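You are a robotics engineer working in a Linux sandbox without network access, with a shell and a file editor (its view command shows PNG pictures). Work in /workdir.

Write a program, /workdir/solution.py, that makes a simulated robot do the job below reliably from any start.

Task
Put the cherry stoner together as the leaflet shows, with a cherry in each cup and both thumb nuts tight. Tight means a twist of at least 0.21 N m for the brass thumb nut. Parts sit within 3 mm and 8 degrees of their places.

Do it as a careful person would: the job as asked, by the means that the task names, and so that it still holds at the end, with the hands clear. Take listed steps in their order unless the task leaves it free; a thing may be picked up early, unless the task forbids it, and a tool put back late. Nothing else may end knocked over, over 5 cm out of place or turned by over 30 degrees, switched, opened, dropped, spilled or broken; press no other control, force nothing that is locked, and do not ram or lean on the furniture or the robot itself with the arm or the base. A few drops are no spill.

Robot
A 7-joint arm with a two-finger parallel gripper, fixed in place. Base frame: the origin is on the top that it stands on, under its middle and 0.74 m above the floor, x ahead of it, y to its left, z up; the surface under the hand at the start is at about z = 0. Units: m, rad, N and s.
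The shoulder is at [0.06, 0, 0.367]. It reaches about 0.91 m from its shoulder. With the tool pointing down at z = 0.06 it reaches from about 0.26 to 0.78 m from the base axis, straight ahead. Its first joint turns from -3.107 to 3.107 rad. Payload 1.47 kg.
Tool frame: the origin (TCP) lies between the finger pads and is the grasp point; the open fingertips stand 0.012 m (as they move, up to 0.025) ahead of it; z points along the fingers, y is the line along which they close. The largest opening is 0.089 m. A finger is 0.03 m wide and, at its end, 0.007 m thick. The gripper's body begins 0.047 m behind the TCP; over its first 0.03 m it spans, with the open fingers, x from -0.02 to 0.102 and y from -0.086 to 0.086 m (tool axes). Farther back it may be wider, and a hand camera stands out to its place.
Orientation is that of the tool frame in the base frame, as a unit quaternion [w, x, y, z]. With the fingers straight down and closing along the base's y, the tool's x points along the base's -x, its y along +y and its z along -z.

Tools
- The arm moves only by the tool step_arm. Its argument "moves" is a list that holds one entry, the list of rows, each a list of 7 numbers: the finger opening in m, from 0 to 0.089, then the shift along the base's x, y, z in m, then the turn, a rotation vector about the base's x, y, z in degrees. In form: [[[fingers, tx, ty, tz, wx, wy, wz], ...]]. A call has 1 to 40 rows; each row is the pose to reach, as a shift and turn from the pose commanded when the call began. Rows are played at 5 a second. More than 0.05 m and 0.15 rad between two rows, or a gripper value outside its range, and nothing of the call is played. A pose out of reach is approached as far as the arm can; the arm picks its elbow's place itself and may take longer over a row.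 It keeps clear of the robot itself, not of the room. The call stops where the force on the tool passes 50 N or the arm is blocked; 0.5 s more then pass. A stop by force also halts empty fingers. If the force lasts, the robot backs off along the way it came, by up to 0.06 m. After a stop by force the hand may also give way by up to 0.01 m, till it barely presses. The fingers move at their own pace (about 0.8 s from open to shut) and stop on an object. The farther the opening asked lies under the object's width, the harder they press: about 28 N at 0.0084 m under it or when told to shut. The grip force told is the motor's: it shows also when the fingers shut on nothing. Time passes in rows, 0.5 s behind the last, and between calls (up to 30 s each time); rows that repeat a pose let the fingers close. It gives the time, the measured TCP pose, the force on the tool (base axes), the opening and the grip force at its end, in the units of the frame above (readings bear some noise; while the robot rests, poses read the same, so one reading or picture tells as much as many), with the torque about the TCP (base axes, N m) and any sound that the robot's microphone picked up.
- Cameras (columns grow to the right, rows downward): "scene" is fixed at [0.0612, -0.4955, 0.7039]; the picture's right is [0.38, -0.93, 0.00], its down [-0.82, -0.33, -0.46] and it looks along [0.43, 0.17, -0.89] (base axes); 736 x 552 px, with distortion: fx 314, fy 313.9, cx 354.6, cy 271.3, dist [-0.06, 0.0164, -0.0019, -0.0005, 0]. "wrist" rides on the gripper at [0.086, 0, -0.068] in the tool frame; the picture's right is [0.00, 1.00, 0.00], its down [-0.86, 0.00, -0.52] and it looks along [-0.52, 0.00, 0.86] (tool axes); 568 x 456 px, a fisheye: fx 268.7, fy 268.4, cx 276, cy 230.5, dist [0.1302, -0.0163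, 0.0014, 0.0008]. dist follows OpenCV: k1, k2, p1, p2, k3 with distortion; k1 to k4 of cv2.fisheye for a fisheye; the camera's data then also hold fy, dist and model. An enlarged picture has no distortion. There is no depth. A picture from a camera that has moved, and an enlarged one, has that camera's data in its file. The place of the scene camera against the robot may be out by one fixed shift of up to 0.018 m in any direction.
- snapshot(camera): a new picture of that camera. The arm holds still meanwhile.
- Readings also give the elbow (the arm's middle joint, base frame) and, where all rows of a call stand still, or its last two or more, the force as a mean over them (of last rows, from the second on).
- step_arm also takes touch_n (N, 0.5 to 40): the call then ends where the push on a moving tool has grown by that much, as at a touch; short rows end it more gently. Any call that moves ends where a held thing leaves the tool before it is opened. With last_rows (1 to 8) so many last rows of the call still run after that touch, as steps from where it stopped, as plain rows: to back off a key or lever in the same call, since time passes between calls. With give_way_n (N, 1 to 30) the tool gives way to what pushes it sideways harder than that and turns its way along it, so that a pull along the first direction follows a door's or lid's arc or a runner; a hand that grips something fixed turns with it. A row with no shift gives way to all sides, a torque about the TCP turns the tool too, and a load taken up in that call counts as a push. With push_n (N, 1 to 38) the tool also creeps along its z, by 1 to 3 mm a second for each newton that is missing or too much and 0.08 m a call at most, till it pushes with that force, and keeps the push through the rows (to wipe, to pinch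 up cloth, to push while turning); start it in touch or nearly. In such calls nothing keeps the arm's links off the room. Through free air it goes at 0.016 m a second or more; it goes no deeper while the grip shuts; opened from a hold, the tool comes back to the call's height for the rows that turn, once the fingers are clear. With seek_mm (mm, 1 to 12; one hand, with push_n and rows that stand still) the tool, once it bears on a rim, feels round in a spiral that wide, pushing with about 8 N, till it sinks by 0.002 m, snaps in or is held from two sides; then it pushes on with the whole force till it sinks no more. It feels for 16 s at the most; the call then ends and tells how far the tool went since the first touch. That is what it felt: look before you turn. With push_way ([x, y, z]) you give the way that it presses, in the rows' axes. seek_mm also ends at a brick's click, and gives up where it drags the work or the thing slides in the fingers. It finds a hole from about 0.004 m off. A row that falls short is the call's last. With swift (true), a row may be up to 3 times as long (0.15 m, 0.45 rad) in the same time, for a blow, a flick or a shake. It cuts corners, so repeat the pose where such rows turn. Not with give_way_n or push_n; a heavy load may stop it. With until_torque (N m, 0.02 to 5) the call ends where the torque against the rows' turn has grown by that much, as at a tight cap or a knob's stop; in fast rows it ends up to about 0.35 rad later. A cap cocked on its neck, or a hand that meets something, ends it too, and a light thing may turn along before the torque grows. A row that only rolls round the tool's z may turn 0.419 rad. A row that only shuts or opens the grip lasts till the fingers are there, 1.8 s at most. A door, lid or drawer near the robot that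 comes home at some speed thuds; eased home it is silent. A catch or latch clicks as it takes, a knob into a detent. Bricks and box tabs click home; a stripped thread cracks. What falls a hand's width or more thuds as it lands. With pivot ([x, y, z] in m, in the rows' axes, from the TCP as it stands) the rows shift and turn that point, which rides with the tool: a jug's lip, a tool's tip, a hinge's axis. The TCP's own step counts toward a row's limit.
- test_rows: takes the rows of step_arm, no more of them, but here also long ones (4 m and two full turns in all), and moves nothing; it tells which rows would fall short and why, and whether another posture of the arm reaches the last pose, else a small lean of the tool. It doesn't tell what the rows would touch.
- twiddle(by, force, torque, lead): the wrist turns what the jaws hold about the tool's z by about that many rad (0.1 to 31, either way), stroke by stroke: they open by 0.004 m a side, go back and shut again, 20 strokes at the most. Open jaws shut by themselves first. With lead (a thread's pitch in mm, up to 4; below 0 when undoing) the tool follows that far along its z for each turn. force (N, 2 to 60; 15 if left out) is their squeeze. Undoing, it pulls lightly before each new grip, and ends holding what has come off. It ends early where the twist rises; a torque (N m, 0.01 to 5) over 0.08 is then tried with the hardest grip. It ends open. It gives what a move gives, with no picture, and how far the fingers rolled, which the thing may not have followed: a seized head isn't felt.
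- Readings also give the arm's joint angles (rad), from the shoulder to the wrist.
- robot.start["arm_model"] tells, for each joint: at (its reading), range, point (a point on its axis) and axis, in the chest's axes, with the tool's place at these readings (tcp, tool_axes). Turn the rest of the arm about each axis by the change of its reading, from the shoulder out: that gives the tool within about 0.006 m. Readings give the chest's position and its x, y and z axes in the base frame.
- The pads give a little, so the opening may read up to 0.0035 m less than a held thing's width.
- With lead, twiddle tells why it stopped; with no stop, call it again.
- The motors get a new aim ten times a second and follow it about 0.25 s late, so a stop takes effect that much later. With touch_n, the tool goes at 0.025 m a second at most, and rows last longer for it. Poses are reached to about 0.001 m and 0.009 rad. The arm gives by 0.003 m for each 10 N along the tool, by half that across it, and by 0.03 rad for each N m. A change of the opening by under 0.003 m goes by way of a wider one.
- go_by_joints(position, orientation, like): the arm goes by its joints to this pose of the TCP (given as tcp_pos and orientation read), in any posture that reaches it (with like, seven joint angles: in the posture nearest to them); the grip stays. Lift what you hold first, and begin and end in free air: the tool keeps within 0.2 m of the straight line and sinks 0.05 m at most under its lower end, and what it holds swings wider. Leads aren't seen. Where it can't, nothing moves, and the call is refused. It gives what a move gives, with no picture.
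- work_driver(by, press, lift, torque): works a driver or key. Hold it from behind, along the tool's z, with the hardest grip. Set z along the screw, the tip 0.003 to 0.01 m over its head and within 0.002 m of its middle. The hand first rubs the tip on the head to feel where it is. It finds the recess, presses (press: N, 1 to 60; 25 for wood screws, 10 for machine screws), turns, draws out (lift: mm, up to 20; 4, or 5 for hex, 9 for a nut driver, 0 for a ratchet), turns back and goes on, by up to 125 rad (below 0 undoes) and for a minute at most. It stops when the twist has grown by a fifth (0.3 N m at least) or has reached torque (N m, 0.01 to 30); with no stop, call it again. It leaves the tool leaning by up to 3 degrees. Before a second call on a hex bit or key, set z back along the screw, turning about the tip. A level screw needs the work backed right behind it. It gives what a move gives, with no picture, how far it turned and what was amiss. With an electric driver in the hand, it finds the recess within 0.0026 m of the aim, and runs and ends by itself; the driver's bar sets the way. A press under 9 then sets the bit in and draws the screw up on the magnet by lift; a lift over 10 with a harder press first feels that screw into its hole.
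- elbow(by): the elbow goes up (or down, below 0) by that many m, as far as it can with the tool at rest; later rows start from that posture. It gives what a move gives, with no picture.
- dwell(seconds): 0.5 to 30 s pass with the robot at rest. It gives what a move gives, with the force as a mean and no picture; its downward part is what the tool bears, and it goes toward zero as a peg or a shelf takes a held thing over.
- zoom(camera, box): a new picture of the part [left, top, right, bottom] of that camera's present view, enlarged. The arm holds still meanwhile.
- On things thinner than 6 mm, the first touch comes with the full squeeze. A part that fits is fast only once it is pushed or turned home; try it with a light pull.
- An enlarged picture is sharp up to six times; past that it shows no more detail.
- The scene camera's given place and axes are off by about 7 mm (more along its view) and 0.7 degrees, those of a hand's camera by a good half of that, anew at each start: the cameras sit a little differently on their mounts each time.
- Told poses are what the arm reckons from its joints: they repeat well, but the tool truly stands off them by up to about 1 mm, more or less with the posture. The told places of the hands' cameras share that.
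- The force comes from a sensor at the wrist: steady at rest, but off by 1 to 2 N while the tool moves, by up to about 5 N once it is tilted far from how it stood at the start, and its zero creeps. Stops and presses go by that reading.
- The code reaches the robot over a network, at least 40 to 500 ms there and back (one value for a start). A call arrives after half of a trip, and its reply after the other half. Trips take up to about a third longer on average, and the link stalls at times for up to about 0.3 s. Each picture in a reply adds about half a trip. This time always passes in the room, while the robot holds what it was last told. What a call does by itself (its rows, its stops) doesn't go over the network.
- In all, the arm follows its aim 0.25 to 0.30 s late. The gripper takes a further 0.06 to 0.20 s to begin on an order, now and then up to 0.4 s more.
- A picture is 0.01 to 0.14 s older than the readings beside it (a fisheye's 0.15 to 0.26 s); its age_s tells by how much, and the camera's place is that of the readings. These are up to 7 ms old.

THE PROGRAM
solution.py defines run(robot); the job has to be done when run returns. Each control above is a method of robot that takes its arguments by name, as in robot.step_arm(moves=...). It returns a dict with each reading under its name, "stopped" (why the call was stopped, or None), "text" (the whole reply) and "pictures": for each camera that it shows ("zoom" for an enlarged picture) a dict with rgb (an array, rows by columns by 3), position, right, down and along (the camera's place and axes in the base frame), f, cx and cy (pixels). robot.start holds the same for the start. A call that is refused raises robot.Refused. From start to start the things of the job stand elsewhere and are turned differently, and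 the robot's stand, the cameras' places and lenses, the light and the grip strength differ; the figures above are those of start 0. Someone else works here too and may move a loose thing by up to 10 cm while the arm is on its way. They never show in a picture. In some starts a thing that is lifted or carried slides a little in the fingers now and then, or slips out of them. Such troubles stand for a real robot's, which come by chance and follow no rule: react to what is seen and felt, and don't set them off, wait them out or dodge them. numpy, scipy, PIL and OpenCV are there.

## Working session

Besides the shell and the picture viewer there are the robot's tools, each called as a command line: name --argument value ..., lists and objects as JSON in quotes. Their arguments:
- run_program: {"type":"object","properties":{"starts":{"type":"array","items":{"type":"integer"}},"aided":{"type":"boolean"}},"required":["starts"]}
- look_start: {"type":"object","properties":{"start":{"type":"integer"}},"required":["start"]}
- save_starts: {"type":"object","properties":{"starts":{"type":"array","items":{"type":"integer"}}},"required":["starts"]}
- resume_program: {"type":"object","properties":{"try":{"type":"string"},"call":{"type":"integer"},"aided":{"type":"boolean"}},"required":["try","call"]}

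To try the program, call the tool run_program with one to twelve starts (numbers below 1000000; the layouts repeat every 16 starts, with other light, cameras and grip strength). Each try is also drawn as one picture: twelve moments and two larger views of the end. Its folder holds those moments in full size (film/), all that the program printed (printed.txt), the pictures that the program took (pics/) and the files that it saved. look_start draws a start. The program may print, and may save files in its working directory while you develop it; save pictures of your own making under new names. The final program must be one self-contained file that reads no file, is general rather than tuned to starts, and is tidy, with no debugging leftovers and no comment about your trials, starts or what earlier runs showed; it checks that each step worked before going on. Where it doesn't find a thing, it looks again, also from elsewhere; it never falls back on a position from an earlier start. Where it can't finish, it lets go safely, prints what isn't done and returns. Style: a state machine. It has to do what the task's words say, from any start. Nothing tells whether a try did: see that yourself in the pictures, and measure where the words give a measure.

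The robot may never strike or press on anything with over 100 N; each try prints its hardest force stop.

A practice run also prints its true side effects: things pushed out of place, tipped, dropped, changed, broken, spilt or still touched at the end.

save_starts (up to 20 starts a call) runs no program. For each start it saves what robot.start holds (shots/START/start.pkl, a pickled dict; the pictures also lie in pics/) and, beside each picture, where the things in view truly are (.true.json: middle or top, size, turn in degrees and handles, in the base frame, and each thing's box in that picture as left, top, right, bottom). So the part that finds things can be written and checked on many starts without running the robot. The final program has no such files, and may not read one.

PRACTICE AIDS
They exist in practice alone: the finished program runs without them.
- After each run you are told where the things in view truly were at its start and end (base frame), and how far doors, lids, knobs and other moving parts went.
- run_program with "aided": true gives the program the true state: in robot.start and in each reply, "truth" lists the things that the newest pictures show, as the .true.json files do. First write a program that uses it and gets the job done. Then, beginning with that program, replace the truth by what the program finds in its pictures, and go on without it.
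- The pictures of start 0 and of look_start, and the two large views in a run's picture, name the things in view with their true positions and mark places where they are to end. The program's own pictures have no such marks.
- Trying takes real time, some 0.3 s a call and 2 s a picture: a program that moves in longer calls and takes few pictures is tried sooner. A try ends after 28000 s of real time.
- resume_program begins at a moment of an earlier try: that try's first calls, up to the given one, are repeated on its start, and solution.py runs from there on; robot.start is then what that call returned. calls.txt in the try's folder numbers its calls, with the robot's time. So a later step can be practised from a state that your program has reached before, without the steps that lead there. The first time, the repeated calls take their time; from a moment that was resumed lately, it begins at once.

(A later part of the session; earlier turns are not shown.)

```bash
cd /workdir && ls -d runs/022* ; d=$(ls -d runs/022* | head -1); for d in runs/022*; do echo == $d; awk '/^def run\(robot\)/{n++} n>=2' $d/solution.py | cut -c1-200 | head -50; break; done; for d in $(ls -d runs/022* | head -4); do echo $d; grep -v "cand\|found\|> " $d/log.txt | cut -c1-260 | tail -14; done; ls tools /tmp/*.py
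```

```text
runs/022_start49
runs/022_start56
runs/022_start62
== runs/022_start49
def run(robot):
    robot = DEBUG.begin(robot); arm = Arm(robot); S = Scene(arm); L = DEBUG.log
    T = robot.start['truth'] + robot.snapshot(camera='scene')['truth']
    c0 = np.array(robot.start['tcp_pos']); key = min(BASES, key=lambda k: min(np.linalg.norm(np.array(t['centre'][:2]) - k) for t in T if 'plate' in t['name']))
    dish, nut, post = BASES[key]
    S.base = Thing('base', flat(*post[2:4], 0, post[4])); S.fixed += [S.base, Thing('dish', flat(*dish[:2], 0, np.radians(dish[2])))]
    arm.travel(line(arm.tool, raised(arm.tool, -0.05)))
    S.move_to(overlooking(np.array([*dish[:2], 0]), 0.38, 0)); arm.picture((126, 0, 426, 300))
    C = [Thing('cherry', pose(t['centre'])) for t in DEBUG.last_truth if 'ripe' in t['name']]; S.loose += C
    def rows(seq, wiggle=0):
        t = arm.reply['t']; arm.opening = seq[-1] * MM
        arm.note(robot.step_arm(moves=[[[o * MM, 0, 0, wiggle * MM * (k % 2), 0, 0, 0] for k, o in enumerate(seq)]]))
        return f"{seq[-1]:.1f}:{arm.gap * 1e3:.1f}/{arm.squeeze}N/{arm.reply['t'] - t:.1f}s{'!' if arm.stopped else ''}"
    def width(c):
        v = arm.close_up(c.cloud); r = v.image[..., 0] - v.image[..., 1] > 0.45; u = np.round(v.project(c.position[None])[0]).astype(int)
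        lab = ndimage.label(ndimage.binary_fill_holes(r))[0]; m = lab == lab[u[1], u[0]]
        return round(float(np.sort(m.sum(1))[-8] * np.linalg.norm(v.eye - c.position) / v.f * 1e3), 1)
    ramp_ = list(np.arange(30.5, 20.9, -0.5))
    L('air', rows([31] * 3), rows(ramp_), rows([31] * 3), rows(ramp_, 0.3), rows([31] * 3), rows([22.4] * 3), rows([21.6] * 3), rows([20.8]), rows([31] * 3), rows([20.8]), rows([31] * 3), rows([26.5, 
    plans = [lambda: [rows([20.3] * 3)], lambda: [rows(ramp_ + [21] * 2)], lambda: [rows(ramp_ + [21] * 2, 0.3)],
             lambda: [rows([25.6] * 3), rows([22.4] * 3), rows([21.6] * 3)], lambda: [rows([22.4] * 3), rows([31] * 3), rows([21.4] * 3)], lambda: [rows([26.5] * 3), rows([23.4] * 3), rows([20.3] * 3)
    for k, (c, plan) in enumerate(zip(C, plans)):
        g = Room(S, without=[c]).best_grips(c, None, 1)[0]; arm.opening = 31 * MM
        S.move_to(backed(g, 0.06)); arm.feel_to(g, 4); arm.steady_at(g); out = [width(c)]
        for _ in range(4):
            out += plan(); rows([31] * 3); out.append(width(c))
        L('plan', k, *out); arm.travel(line(arm.tool, backed(g, 0.06)))
    arm.travel(line(arm.tool, raised(arm.tool, 0.15))); arm.opening = 42 * MM
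    def go(p, z): 
        t = tool_at((*p, z), bearing_of(np.array(p))); arm.travel(arc(arm.tool, raised(t, arm.tool[2, 3] - z), 0.03)); return t
    t = go(nut, 0.0273); arm.feel_to(t, 4); arm.steady_at(t); arm.set_fingers(0.018); arm.travel(line(arm.tool, raised(t, 0.2)))
    t = go(post[:2], 0.18); arm.travel(line(arm.tool, t)); arm.steady_at(t); arm.feel_to(raised(t, -0.02), 4); L('on post', arm.tool[:3, 3], arm.gap, arm.squeeze)
    def yaw():
        arm.close_up(apply(arm.tool, SHAPES['nut'].cloud + (0, 0, 0.02))); return [(t['yaw'], t['centre'][2]) for t in DEBUG.last_truth if 'nut' in t['name'] and t['centre'][2] > 0.1]
    def twist(by, torque, step):
        arm.opening = 0.0; n = int(abs(by) / step)
        r = arm.note(robot.step_arm(moves=[[[0, 0, 0, 0, 0, 0, -float(np.degrees(by)) * k / n] for k in range(1, n + 1)]], until_torque=torque))
        a = r['torque'][2]; s = (arm.stopped or '')[:50]; d = arm.note(robot.dwell(seconds=0.5))
        return f"twist {by} {torque}: T {a} then {d['torque'][2]} roll {np.degrees(polar(arm.tool)[3]):.1f} {s} nut {yaw()}"
    for _ in range(5):
        rolled, fast = arm.twiddle(25, 0.07); L('twiddle', rolled, fast, arm.tool[2, 3], yaw())
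        if fast: break
    L(arm.reply['text'][:900])
    arm.travel(arc(arm.tool, tool_at(arm.tool[:3, 3], bearing_of(arm.tool[:3, 3]) + 1.0))); arm.set_fingers(0.0); L('shut', arm.gap, arm.squeeze, arm.reply['torque'], yaw())
    for torque in (0.1, 0.1, 0.1, 0.1): L(twist(0.6, torque, 0.03))
    L(twist(0.3, 1.0, 0.03))
    arm.set_fingers(0.042); L(arm.reply['torque'], yaw()); arm.set_fingers(0.0)
    for torque in (0.1, 0.1, 0.1, 0.1): L(twist(-0.3, torque, 0.03))
    for _ in range(2): L('twiddle', arm.twiddle(25, 0.3), yaw(), arm.reply['t'])
    arm.travel(arc(arm.tool, tool_at(arm.tool[:3, 3], bearing_of(arm.tool[:3, 3])))); arm.set_fingers(0.0); L('shut', arm.gap, arm.squeeze, arm.reply['torque'], yaw())
runs/022_start49
[581s v38] twist 0.6 0.1: T 0.1 then 0.07 roll -80.2  nut [(-147.0, 0.135)]
[587s v39] twist 0.3 1.0: T 0.26 then 0.24 roll -97.0  nut [(-161.0, 0.135)]
[591s v40] [0.09, 0.09, 0.01] [(-161.0, 0.135)]
[597s v41] twist -0.3 0.1: T 0.23 then 0.23 roll -96.4 stopped in row 2: the torque grew by the amount as nut [(-161.0, 0.135)]
[602s v42] twist -0.3 0.1: T 0.15 then 0.19 roll -95.6 stopped in row 3: the torque grew by the amount as nut [(-161.0, 0.135)]
[607s v43] twist -0.3 0.1: T 0.11 then 0.14 roll -95.1 stopped in row 2: the torque grew by the amount as nut [(-160.0, 0.135)]
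[611s v44] twist -0.3 0.1: T 0.14 then 0.14 roll -94.3 stopped in row 2: the torque grew by the amount as nut [(-160.0, 0.135)]
[638s v45] twiddle (1.466, True) [(-169.0, 0.135)] 638.2
[652s v46] twiddle (0.017, True) [(-169.0, 0.135)] 652.4
[657s v47] shut 0.0296 28.3 [0.01, 0.12, -0.18] [(-160.0, 0.135)]
[662s v48] twist 0.3 0.1: T -0.23 then -0.2 roll -4.4 stopped in row 4: the torque grew by the amount as nut [(-160.0, 0.135)]
[667s v49] twist 0.3 0.1: T -0.21 then -0.18 roll -4.8 stopped in row 3: the torque grew by the amount as nut [(-160.0, 0.135)]
[671s v50] twist 0.3 0.1: T -0.19 then -0.17 roll -5.4 stopped in row 2: the torque grew by the amount as nut [(-161.0, 0.135)]
[676s v51] twist 0.3 0.1: T -0.18 then -0.17 roll -6.0 stopped in row 2: the torque grew by the amount as nut [(-161.0, 0.135)]
runs/022_start56
[35s v0] air 31.0:30.8/0.1N/2.3s 21.0:20.7/0.1N/5.9s 31.0:30.8/0.0N/1.5s 21.0:21.3/0.1N/6.7s 31.0:31.3/0.2N/1.5s 22.4:21.9/0.1N/1.5s 21.6:21.9/0.1N/1.3s 20.8:21.3/0.0N/1.5s 31.0:31.3/0.0N/1.5s 20.8:21.3/0.1N/1.1s 31.0:31.3/0.1N/1.6s 20.3:20.4/0.1N/1.5s
[62s v5] plan 0 26.0 20.3:22.8/4.0N/2.0s 26.5 20.3:22.8/4.5N/1.7s 26.5 20.3:22.8/4.9N/1.7s 26.3 20.3:22.8/4.3N/1.7s 26.5
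[117s v10] plan 1 25.4 21.0:21.9/1.7N/7.1s 25.3 21.0:22.4/1.1N/11.9s 25.4 21.0:21.9/1.4N/6.5s 25.3 21.0:21.9/1.1N/7.1s 25.5
[170s v15] plan 2 24.6 21.0:21.9/1.5N/6.8s 24.4 21.0:21.6/1.9N/7.2s! 24.1 21.0:20.4/20.2N/6.8s 24.1 21.0:21.9/0.8N/6.5s 24.1
[212s v20] plan 3 23.7 25.6:25.7/0.0N/1.7s 22.4:22.8/0.1N/1.3s 21.6:22.4/0.8N/1.9s 23.3 25.6:26.0/0.0N/2.4s 22.4:22.4/0.5N/1.3s 21.6:22.4/0.5N/1.3s 23.7 25.6:25.2/0.0N/1.7s 22.4:22.4/0.1N/1.4s 21.6:22.4/0.3N/1.3s 23.3 25.6:25.2/0.1N/1.7s 22.4:22.4/0.2N/1.3s 21
runs/022_start62
[530s v38] twist 0.6 0.1: T 0.04 then 0.03 roll -79.8 stopped in row 20: the torque grew by the amount a nut [(119.0, 0.135)]
[535s v39] twist 0.3 1.0: T 0.28 then 0.31 roll -96.3  nut [(105.0, 0.135)]
[538s v40] [-0.11, 0.06, 0.01] [(105.0, 0.135)]
[544s v41] twist -0.3 0.1: T 0.18 then 0.19 roll -94.9 stopped in row 3: the torque grew by the amount as nut [(105.0, 0.135)]
[547s v42] twist -0.3 0.1: T 0.11 then 0.1 roll -94.2 stopped in row 2: the torque grew by the amount as nut [(105.0, 0.135)]
[551s v43] twist -0.3 0.1: T 0.12 then 0.11 roll -93.7 stopped in row 2: the torque grew by the amount as nut [(105.0, 0.135)]
[554s v44] twist -0.3 0.1: T 0.07 then 0.08 roll -93.3 stopped in row 2: the torque grew by the amount as nut [(105.0, 0.135)]
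[606s v45] twiddle (6.405, True) [(99.0, 0.135)] 606.0
[623s v46] twiddle (1.012, True) [(99.0, 0.135)] 622.8
[630s v47] shut 0.03 22.6 [-0.07, 0.03, 0.06] [(99.0, 0.135)]
[635s v48] twist 0.3 0.1: T -0.16 then -0.18 roll -10.4 stopped in row 8: the torque grew by the amount as nut [(99.0, 0.135)]
[639s v49] twist 0.3 0.1: T -0.11 then -0.13 roll -11.0 stopped in row 3: the torque grew by the amount as nut [(99.0, 0.135)]
[642s v50] twist 0.3 0.1: T -0.06 then -0.07 roll -11.5 stopped in row 2: the torque grew by the amount as nut [(99.0, 0.135)]
[646s v51] twist 0.3 0.1: T -0.06 then -0.07 roll -12.0 stopped in row 2: the torque grew by the amount as nut [(99.0, 0.135)]
/tmp/a.py
/tmp/c1.py
/tmp/c2.py
/tmp/c3.py
/tmp/c4.py
/tmp/c5.py
/tmp/d1.py
/tmp/d2.py
/tmp/g1.py
/tmp/h1.py
/tmp/h2.py
/tmp/k1.py
/tmp/s1.py
/tmp/s2.py
/tmp/s3.py
/tmp/s4.py
/tmp/s5.py
/tmp/t.py
/tmp/t1.py
/tmp/t10.py
/tmp/t11.py
/tmp/t12.py
/tmp/t13.py
/tmp/t2.py
/tmp/t3.py
/tmp/t4.py
/tmp/t5.py
/tmp/t6.py
/tmp/t7.py
/tmp/t8.py
/tmp/t9.py
/tmp/x_stand.py

tools:
bench.py
build.py
exp2.py
explib.py
f1.py
g1.py
g2.py
lg.sh
m1.py
m2.py
m2pre.py
m3.py
metro.py
montage.py
names.py
off.py
p_off.py
slides.py
st.py
stats.py
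tops.py
vv.py
x_ch.py
x_survey.py
```

```bash
cd /workdir && for d in runs/022*; do echo $d; grep "plan \|air" $d/log.txt | cut -d' ' -f3- | sed 's#/[0-9.]*s##g' | cut -c1-420; done; grep -n "'air'" runs/022_start49/solution.py | cut -c150-400; grep -h "step_arm" runs/025_start87/trace.txt | sed -n '1p' >/dev/null; sed -n '480,490p' runs/025_start87/trace.txt | cut -c1-330
```

```text
runs/022_start49
air 31.0:30.8/0.0N 21.0:20.8/0.0N 31.0:30.8/0.1N 21.0:20.8/0.0N 31.0:30.8/0.1N 22.4:22.0/0.0N 21.6:22.0/0.1N 20.8:20.8/0.0N 31.0:30.8/0.1N 20.8:20.8/0.2N 31.0:30.8/0.1N 20.3:20.0/0.0N
plan 0 24.3 20.3:22.8/5.2N 25.5 20.3:22.8/5.1N 24.7 20.3:22.8/5.2N 25.0 20.3:22.8/5.3N 25.1
plan 1 23.6 21.0:22.0/3.8N 23.6 21.0:22.4/2.4N! 23.5 21.0:21.6/1.7N! 22.9 21.0:21.6/1.2N! 22.7
plan 2 22.5 21.0:22.0/4.7N 21.2 21.0:22.0/4.7N 21.8 21.0:22.0/2.7N 22.0 21.0:21.6/0.6N! 21.3
plan 3 24.1 25.6:26.0/0.0N 22.4:22.8/0.0N 21.6:22.4/0.4N 24.8 25.6:25.2/0.0N 22.4:22.4/0.5N 21.6:22.4/0.8N 24.5 25.6:25.2/0.1N 22.4:22.4/0.1N 21.6:22.4/0.3N 24.6 25.6:25.6/0.0N 22.4:22.8/0.1N 21.6:22.0/1.1N 24.5
plan 4 22.0 22.4:22.4/0.2N 31.0:31.2/0.0N 21.4:22.0/0.9N 22.2 22.4:22.4/0.1N 31.0:30.4/0.1N 21.4:22.0/0.7N 22.0 22.4:22.0/0.5N 31.0:31.2/0.1N 21.4:22.0/1.1N 21.8 22.4:22.4/0.1N 31.0:30.4/0.0N 21.4:22.0/0.9N 21.8
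plan 5 25.7 26.5:26.8/0.1N 23.4:24.0/0.0N 20.3:21.2/1.8N! 24.7 26.5:26.8/0.1N 23.4:23.6/0.1N 20.3:20.8/0.9N! 24.0 26.5:26.4/0.1N 23.4:23.6/0.0N 20.3:20.8/0.3N 24.1 26.5:26.8/0.2N 23.4:23.6/0.1N 20.3:20.8/0.1N 24.0
runs/022_start56
air 31.0:30.8/0.1N 21.0:20.7/0.1N 31.0:30.8/0.0N 21.0:21.3/0.1N 31.0:31.3/0.2N 22.4:21.9/0.1N 21.6:21.9/0.1N 20.8:21.3/0.0N 31.0:31.3/0.0N 20.8:21.3/0.1N 31.0:31.3/0.1N 20.3:20.4/0.1N
plan 0 26.0 20.3:22.8/4.0N 26.5 20.3:22.8/4.5N 26.5 20.3:22.8/4.9N 26.3 20.3:22.8/4.3N 26.5
plan 1 25.4 21.0:21.9/1.7N 25.3 21.0:22.4/1.1N 25.4 21.0:21.9/1.4N 25.3 21.0:21.9/1.1N 25.5
plan 2 24.6 21.0:21.9/1.5N 24.4 21.0:21.6/1.9N! 24.1 21.0:20.4/20.2N 24.1 21.0:21.9/0.8N 24.1
plan 3 23.7 25.6:25.7/0.0N 22.4:22.8/0.1N 21.6:22.4/0.8N 23.3 25.6:26.0/0.0N 22.4:22.4/0.5N 21.6:22.4/0.5N 23.7 25.6:25.2/0.0N 22.4:22.4/0.1N 21.6:22.4/0.3N 23.3 25.6:25.2/0.1N 22.4:22.4/0.2N 21.6:22.4/0.5N 24.1
runs/022_start62
air 31.0:30.9/0.2N 21.0:21.3/0.1N 31.0:30.3/0.1N 21.0:21.3/0.1N 31.0:31.2/0.1N 22.4:21.9/0.0N 21.6:21.9/0.1N 20.8:21.3/0.0N 31.0:31.2/0.0N 20.8:21.3/0.0N 31.0:31.2/0.1N 20.3:20.4/0.0N
plan 0 23.3 20.3:23.1/4.7N 23.3 20.3:23.1/4.0N 23.3 20.3:23.1/4.1N 23.3 20.3:23.1/4.7N 23.3
plan 1 22.1 21.0:20.7/0.0N! 20.8 21.0:21.3/0.1N 20.9 21.0:21.6/0.1N 20.8 21.0:20.7/0.0N 20.9
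plan 2 21.4 21.0:21.9/1.2N 21.5 21.0:21.9/0.2N 21.3 21.0:21.9/1.3N 21.4 21.0:21.6/1.5N 21.8
plan 3 21.9 25.6:26.1/0.0N 22.4:22.5/0.1N 21.6:22.5/0.1N 21.9 25.6:26.1/0.0N 22.4:22.8/0.0N 21.6:22.5/0.7N 22.0 25.6:26.1/0.1N 22.4:22.5/0.9N 21.6:22.5/0.0N 22.0 25.6:25.2/0.0N 22.4:22.5/0.0N 21.6:22.5/0.2N 22.0
plan 4 20.9 22.4:22.5/0.1N 31.0:30.3/0.0N 21.4:21.6/0.0N 20.6 22.4:22.8/0.1N 31.0:30.9/0.1N 21.4:21.9/0.1N 21.5 22.4:22.8/0.1N 31.0:30.9/0.0N 21.4:21.6/1.1N 20.4 22.4:22.5/0.0N 31.0:31.2/0.0N 21.4:21.6/0.5N 20.9
plan 5 23.0 26.5:26.4/0.1N 23.4:23.7/0.2N 20.3:22.8/5.4N 23.3 26.5:26.7/0.0N 23.4:23.7/0.0N 20.3:22.8/5.0N 23.2 26.5:26.7/0.1N 23.4:24.0/0.1N 20.3:22.8/4.2N 23.2 26.5:26.7/0.0N 23.4:23.7/0.4N 20.3:22.8/5.5N 23.3
ws([31] * 3), rows([20.8]), rows([31] * 3), rows([26.5, 23.4, 20.3]))
480 step_arm 1 [31.0,0.5,-1.0,0.4,-0.0,-0.0,0.3]  -> 815s [145.5,-244.5,31.3] F[0.6,-0.3,0.6] T[0.05,0.1,0.02] gap 30.0 0.0N  
481 step_arm 1 [31.0,-0.3,0.2,0.6,-0.0,-0.0,-0.3]  -> 816s [145.2,-244.6,32.6] F[0.5,-0.2,0.4] T[0.04,0.07,0.01] gap 30.0 0.1N  
482 step_arm 1 [31.0,-0.0,0.3,-0.7,-0.0,-0.0,0.3]  -> 818s [145.3,-244.4,31.9] F[0.2,-0.3,0.4] T[0.06,0.04,0.01] gap 30.0 0.1N  
483 step_arm 3 [22.4,0.0,0.0,0.0,0.0,0.0,0.0]  -> 820s [145.1,-244.4,31.9] F[0.4,-0.3,0.5] T[0.05,0.07,0.02] gap 22.4 0.4N  
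484 step_arm 3 [21.8,0.0,0.0,0.0,0.0,0.0,0.0]  -> 821s [145.1,-244.3,31.9] F[0.5,-0.3,0.6] T[0.06,0.07,0.02] gap 22.4 0.2N  
485 step_arm 3 [21.2,0.0,0.0,0.0,0.0,0.0,0.0]  -> 823s [145.1,-244.3,31.9] F[0.4,-0.3,0.5] T[0.05,0.05,0.01] gap 19.6 16.1N stopped in row 3: the held thing left the tool; the commanded pose is now the measured one 
486 step_arm 3 [30.0,0.0,0.0,0.0,0.0,0.0,0.0]  -> 825s [145.1,-244.3,31.8] F[0.3,-0.2,0.5] T[0.05,0.04,0.02] gap 29.6 0.0N  
487 step_arm 15 [30.0,0.0,0.0,50.0,0.0,0.0,0.0] {'touch_n': 14} -> 829s [144.8,-243.8,81.2] F[0.4,-0.5,0.3] T[0.09,0.05,0.01] gap 29.6 0.1N  
488 go_by_joints   {'position': [0.1448,-0.2438,0.0812],'orientation': [0.0,0.733114008093077,-0.6801057646702489,0.0],'like': [-1.2360594894780819,0.058,0.0,2.974,0.0,0.136,0.2597542959328917]} -> 832s [144.8,-244.3,80.8] F[0.3,-0.4,0.3] T[0.07,0.04,0.02] gap 29.6 0.1N  
489 step_arm 6 [30.0,-99.3,-17.9,183.3,1.1,-0.0,14.9]  -> 834s [45.2,-261.7,265.0] F[0.0,-0.5,0.8] T[0.08,-0.01,0.01] gap 29.6 0.0N  
490 dwell   {'seconds': 0.5} -> 836s [45.4,-261.6,264.7] F[0.3,-0.3,0.4] T[0.07,0.04,0.01] gap 29.6 0.0N  
```

```bash
cd /workdir && grep -n "cherry" runs/025_start87/log.txt | grep -i "fit\|sits\|SETB" | cut -c1-150 | head -20; grep "lowered" runs/025_start87/log.txt | cut -c1-170 | head -14; sed -n '294,300p' runs/025_start87/trace.txt | cut -c1-250;  for d in runs/021_start* runs/020_start*; do echo -n "$d: "; grep -A3 "> grasp cherry" $d/log.txt | grep shut | awk '{for(i=4;i<=NF;i++) printf "%s/", $i; printf " "}'; echo; done
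```

```text
102:[402s v50]   fit cherry [0.65] [0.2505, -0.1955, 0.014] ERR[-0.5, 0.5, 0.0] lean 0.0/8
122:[470s v57]   sits cherry True seated 0.6071 free 0.7344 [-1.0825, -0.1634, 0.9771] 0.0 ERR[-0.2, 1.0, 1.3] lean 0.0/6
125:[481s v59]   fit cherry [0.62] [0.2451, -0.2478, 0.014] ERR[-0.9, 0.2, -0.0] lean 0.0/8
142:[557s v65]   sits cherry True seated 0.7143 free 0.8298 [-0.9732, -0.5293, -0.9268] 0.0 ERR[-0.3, -0.4, -0.6] lean 0.0/17
145:[567s v67]   fit cherry [0.5] [0.1982, -0.1926, 0.014] ERR[-0.8, 0.4, -0.0] lean 0.0/8
162:[632s v73]   sits cherry True seated 0.6786 free 0.6786 [-1.0178, -0.7112, -0.0992] 0.0 ERR[-1.1, 0.6, -0.7] lean 0.0/12
165:[643s v75]   fit cherry [0.43] [0.1947, -0.2464, 0.014] ERR[-0.3, 0.6, 0.0] lean 0.0/8
182:[715s v81]   sits cherry True seated 0.75 free 0.7656 [-1.1046, -1.05, 0.3273] 0.0 ERR[-0.4, -0.7, -0.7] lean 0.0/3
185:[725s v83]   fit cherry [0.61] [0.1453, -0.1899, 0.014] ERR[-0.7, 1.1, 0.0] lean 0.0/8
202:[783s v89]   sits cherry True seated 0.6786 free 0.8177 [-0.8475, -0.7033, 0.7791] 0.0 ERR[-0.9, -0.2, 1.1] lean 0.0/8
205:[794s v91]   fit cherry [0.61] [0.1449, -0.2445, 0.014] ERR[-0.1, 0.5, -0.0] lean 0.0/8
213:[823s v93] SETBACK grasp cherry the fingers did not close on the cherry alone [0.1451, -0.2443, 0.0319] 
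217:[840s v95]   fit cherry [0.55] [0.1443, -0.2447, 0.014] ERR[-0.7, 0.3, -0.0] lean 0.0/8
234:[901s v101]   sits cherry True seated 0.5686 free 0.5781 [-1.0003, -1.6416, 0.8361] 0.0 ERR[-0.5, -0.3, -0.7] lean 0.0/34
[213s v32]   lowered [-0.4783, -0.3234, 0.6995] [0.1, -0.1, -2.3] [0.02, 0.02, 0.0] stopped in row 9: the force on the tool changed by as much a 58.0
[282s v38]   lowered [-0.1883, -0.2411, 0.1005] [0.6, 0.0, 0.1] [-0.02, 0.03, 0.0] stopped in row 3: the force on the tool changed by as much a 2.8
[356s v46]   lowered [0.3846, -0.2712, 79.2964] [0.4, -0.1, -1.2] [0.01, 0.06, 0.01] stopped in row 9: the force on the tool changed by as much a 22.8
[380s v46]   lowered [-0.8154, -0.7712, -0.4036] [1.7, 1.8, 0.8] [0.03, 0.01, -0.02] stopped in row 1: the force on the tool changed by as much a 22.8
[458s v55]   lowered [1.1799, -0.0044, 0.9924] [0.2, -0.2, 0.2] [0.04, 0.03, 0.01]  22.0
[544s v63]   lowered [-0.2418, 0.2796, 0.801] [0.3, -0.4, 0.1] [0.07, 0.04, 0.01]  20.8
[620s v71]   lowered [-0.9775, 0.1363, 0.7019] [0.3, -0.4, 0.4] [0.07, 0.04, 0.0]  21.6
[702s v79]   lowered [-0.1916, -0.7279, 1.3026] [0.3, -0.2, 0.6] [0.04, 0.03, 0.01]  20.8
[770s v87]   lowered [0.0971, -0.143, 0.9992] [0.2, -0.3, 0.7] [0.05, 0.03, 0.03]  22.4
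[889s v99]   lowered [-0.0746, -0.0859, 0.8197] [0.8, -0.4, 0.3] [0.08, 0.11, 0.02]  23.2
[959s v107]   lowered [0.7161, -0.4321, 0.0005] [0.7, -0.3, 0.4] [0.02, 0.09, 0.06] stopped in row 9: the force on the tool changed by as much a 2.8
[1030s v113]   lowered [0.3723, 0.0618, 0.2002] [0.6, -0.5, 0.5] [0.09, 0.14, 0.04] stopped in row 3: the force on the tool changed by as much a 2.8
[1101s v121]   lowered [-0.8258, -0.1848, 57.3001] [0.8, -0.5, 0.4] [0.09, 0.12, 0.02] stopped in row 10: the force on the tool changed by as much  15.6
[1116s v121]   lowered [-1.9258, -1.1848, -7.7999] [0.0, -0.2, 1.8] [0.09, 0.09, 0.02] stopped in row 3: it sank and bears again, or is held from t 14.4
294 step_arm 3 [21.8,0.0,0.0,0.0,0.0,0.0,0.0]  -> 509s [244.7,-247.2,32.0] F[0.2,-0.3,0.3] T[0.06,0.02,0.01] gap 22.4 0.1N  
295 step_arm 3 [21.2,0.0,0.0,0.0,0.0,0.0,0.0]  -> 511s [244.7,-247.2,31.9] F[0.2,-0.3,0.2] T[0.06,0.02,0.01] gap 29.6 0.1N  
296 step_arm 3 [20.6,0.0,0.0,0.0,0.0,0.0,0.0]  -> 513s [244.7,-247.2,31.7] F[0.4,-0.2,0.2] T[0.05,0.06,0.01] gap 21.2 0.3N stopped in row 3: the held thing left the tool; the commanded pose is now the measured one 
297 step_arm 3 [20.0,0.0,0.0,0.0,0.0,0.0,0.0]  -> 515s [244.7,-247.2,31.7] F[0.6,-0.3,0.2] T[0.05,0.08,0.01] gap 21.2 1.5N stopped in row 3: the held thing left the tool; the commanded pose is now the measured one 
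298 dwell   {'seconds': 0.5} -> 517s [244.7,-247.2,31.7] F[0.4,-0.2,0.0] T[0.04,0.06,0.01] gap 20.8 1.4N  
299 zoom   {'camera': 'wrist','box': [167,189,377,399]}
300 test_rows 10 [20.0,0.0,0.0,50.0,0.0,0.0,0.0] 
runs/021_start48: 22.1/3.1/ 22.4/3.6/ 21.6/2.5/ 21.6/3.2/ 20.0/3.9/ 21.3/5.4/ 
runs/021_start49: 17.6/0.7/ 22.4/7.3/ 18.0/4.0/ 22.0/2.8/ 22.0/5.1/ 21.6/3.3/ 
runs/021_start51: 19.6/4.1/ 22.9/5.8/ 21.2/3.5/ 21.6/3.5/ 21.6/2.8/ 22.0/2.7/ 
runs/021_start52: 22.8/3.8/ 22.0/2.8/ 22.0/1.9/ 20.7/4.4/ 22.0/2.6/ 22.0/2.0/ 
runs/021_start56: 21.9/2.1/ 22.8/4.3/ 21.6/2.3/ 21.9/2.7/ 21.9/2.8/ 21.6/2.2/ 
runs/021_start62: 21.9/3.5/ 23.1/4.2/ 21.6/2.0/ 21.6/2.5/ 21.6/2.1/ 21.9/2.6/ 
runs/020_start0: 21.6/5.1/ 22.4/3.6/ 21.6/3.0/ 21.6/2.8/ 22.4/4.6/ 20.0/23.8/ 20.0/5.4/ 
runs/020_start12: 22.3/5.4/ 20.9/5.3/ 21.6/2.0/ 22.3/3.2/ 21.6/3.0/ 22.3/3.6/ 
runs/020_start2: 22.3/3.9/ 22.3/4.1/ 20.8/4.3/ 22.3/3.6/ 21.7/2.7/ 22.3/3.6/ 
runs/020_start5: 22.4/3.8/ 22.8/4.2/ 21.6/2.0/ 21.6/2.7/ 20.4/18.2/ 22.4/3.5/ 20.4/3.3/ 
```

```bash
cd /workdir && echo == 80; grep -n -m1 -B22 -A4 "nowhere" runs/025_start80/log.txt | cut -c1-170 | grep -v "unreachable \[0.[3-9]" | tail -16;  n=$(grep -m1 -A1 "nowhere" runs/025_start80/log.txt | grep -o "call [0-9]*" | cut -d' ' -f2); awk -v n=$n '$1>n-72 && $1<n-56' runs/025_start80/trace.txt | cut -c1-330; echo == 90; awk -F'[][s]' '$2>=660 && $2<=900' runs/025_start90/log.txt | grep -i "guard" | cut -c1-170 | head -20; grep "found guard" runs/025_start90/log.txt | head -1
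```

```text
== 80
152-[452s v73] > reach cherry True call 340
153-[458s v74]   confirm 0.7812 [-0.9133, -0.4072, 0.0] ERR[-2.5, 1.2, 0.0] lean 0.0/8
154-[467s v75]   confirm 0.7723 [0.7804, 0.1386, -0.0] ERR[-1.7, 1.3, 0.0] lean 0.0/8
155-[471s v75] > grasp cherry True call 354
156-[475s v75]   shut 21.2 21.9 1.5
157-[476s v76]   confirm 0.8344 [-0.3134, 1.1317, -0.0] ERR[-1.0, 2.4, 0.0] lean 0.0/8
158-[476s v76] > lift cherry True call 359
159-[480s v76] > carry cherry True call 361
160-[480s v76]   seat [0.397, -0.5402, 0.0846, 0.5393, -0.0, 0.0] slot True top 0.1893
161-[488s v77]   hold 21 0.3516 0.7619 [2.6504, -0.1107, -4.0156] [-0.0, -0.0, -0.0] ERR[-1.8, 1.2, -0.7] lean 0.2/8 21.9 1.3
162-[488s v77] > carry cherry True call 368
163:[488s v77] SETBACK carry cherry there is nowhere to put the cherry [0.4001, -0.2038, 0.1091] 
164-[488s v77] > recover cherry True call 428
165-[488s v77] > carry cherry True call 428
166-[488s v77] SETBACK carry cherry there is nowhere to put the cherry [0.4001, -0.2038, 0.1091] 
167-[488s v77] > recover cherry True call 488
357 step_arm 3 [21.2,0.0,0.0,0.0,0.0,0.0,0.0]  -> 475s [204.2,-169.2,31.8] F[0.2,0.1,0.0] T[-0.04,0.04,0.0] gap 21.9 1.5N stopped in row 3: the held thing left the tool; the commanded pose is now the measured one 
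358 dwell   {'seconds': 0.5} -> 476s [204.2,-169.2,31.8] F[0.3,0.3,-0.2] T[-0.03,0.04,0.0] gap 21.9 1.5N  
359 zoom   {'camera': 'wrist','box': [170,185,380,395]}
360 test_rows 11 [21.2,0.0,0.0,50.0,0.0,0.0,0.0] 
361 step_arm 11 [21.2,0.0,0.0,50.0,0.0,0.0,0.0] {'touch_n': 14} -> 480s [204.1,-168.8,81.3] F[0.3,0.1,-0.4] T[-0.01,0.04,0.0] gap 21.9 1.1N  
362 test_rows 19 [21.2,196.4,-35.4,3.3,-0.0,-0.3,-25.5] 
363 step_arm 4 [21.2,85.6,-29.8,0.0,-0.0,-0.2,-11.9]  -> 482s [289.9,-199.0,81.7] F[-0.2,0.0,0.3] T[-0.01,-0.03,0.01] gap 21.9 1.2N  
364 step_arm 5 [21.2,-0.2,0.4,107.6,0.1,0.1,-0.0]  -> 483s [289.0,-198.5,189.6] F[0.3,-0.1,-0.3] T[0.03,0.04,-0.01] gap 21.9 0.8N  
365 step_arm 5 [21.2,111.5,-5.7,-0.3,0.0,0.1,-13.6]  -> 485s [401.5,-204.6,188.5] F[0.4,0.4,-0.1] T[-0.07,0.05,0.0] gap 21.9 1.0N  
366 step_arm 4 [21.2,-1.0,0.4,-79.9,-0.5,-0.2,0.2]  -> 487s [400.5,-204.0,109.1] F[0.6,0.8,-0.1] T[-0.13,0.09,0.0] gap 21.9 1.1N  
367 dwell   {'seconds': 0.5} -> 488s [400.1,-203.8,109.1] F[0.3,0.3,-0.4] T[-0.04,0.03,0.01] gap 21.9 1.3N  
368 zoom   {'camera': 'wrist','box': [168,184,378,394]}
369 test_rows 19 [21.2,0.4,-0.4,-24.4,0.1,-0.0,0.1] 
370 test_rows 19 [21.2,0.4,-0.4,-24.4,0.1,-0.0,0.1] 
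371 test_rows 21 [21.2,0.4,-0.4,-24.4,0.1,-0.0,0.1] 
== 90
[669s v97] > locate guard True call 502
[676s v99]   fit guard [0.55, 0.5, 0.22, 0.5, 0.5, 0.5, 0.5] [0.7873, -0.3192, 0.0] ERR[1.3, -3.2, 0.0] lean 0.0/0 yaw -0.7
[676s v99] SETBACK locate guard the guard is not where it was seen [0.6021, -0.3478, 0.2105] 
[676s v99] > recover guard True call 508
[691s v103]   cand guard 0.8053 0.7223 [0.785, -0.3182, 0.0] 0.0 True
[691s v103] found guard [0.785, -0.3182, 0.0] ERR[-1.0, -2.2, 0.0] lean 0.0/0 yaw -0.7
[691s v103] > choose guard True call 521
[696s v103] > locate guard True call 522
[702s v105]   fit guard [0.54, 0.48, 0.22, 0.48, 0.48, 0.48, 0.49] [0.785, -0.3182, 0.0] ERR[-1.0, -2.2, 0.0] lean 0.0/0 yaw -0.7
[702s v105] SETBACK locate guard the guard is not where it was seen [0.6815, -0.1638, 0.2113] 
[702s v105] > recover guard True call 528
[717s v109]   cand guard 0.6151 0.7684 [0.7859, -0.3185, 0.0] 0.0 True
[717s v109] found guard [0.7859, -0.3185, 0.0] ERR[-0.1, -2.5, 0.0] lean 0.0/0 yaw -0.6
[717s v109] > choose guard True call 541
[721s v109] > locate guard True call 542
[728s v111]   fit guard [0.5, 0.44, 0.17, 0.46, 0.45, 0.45, 0.46] [0.7859, -0.3185, 0.0] ERR[-0.1, -2.5, 0.0] lean 0.0/0 yaw -0.6
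[728s v111] SETBACK locate guard the guard is not where it was seen [0.6819, -0.1645, 0.2097] 
[728s v111] > recover guard True call 548
[743s v115]   cand guard 0.4098 0.7008 [0.786, -0.3186, 0.0] 0.0 True
[743s v115] found guard [0.786, -0.3186, 0.0] ERR[-0.0, -2.6, 0.0] lean 0.0/0 yaw -0.6
[95s v26] found guard [0.7873, -0.3192, 0.0] ERR[1.3, -3.2, 0.0] lean 0.0/0 yaw -0.7
```

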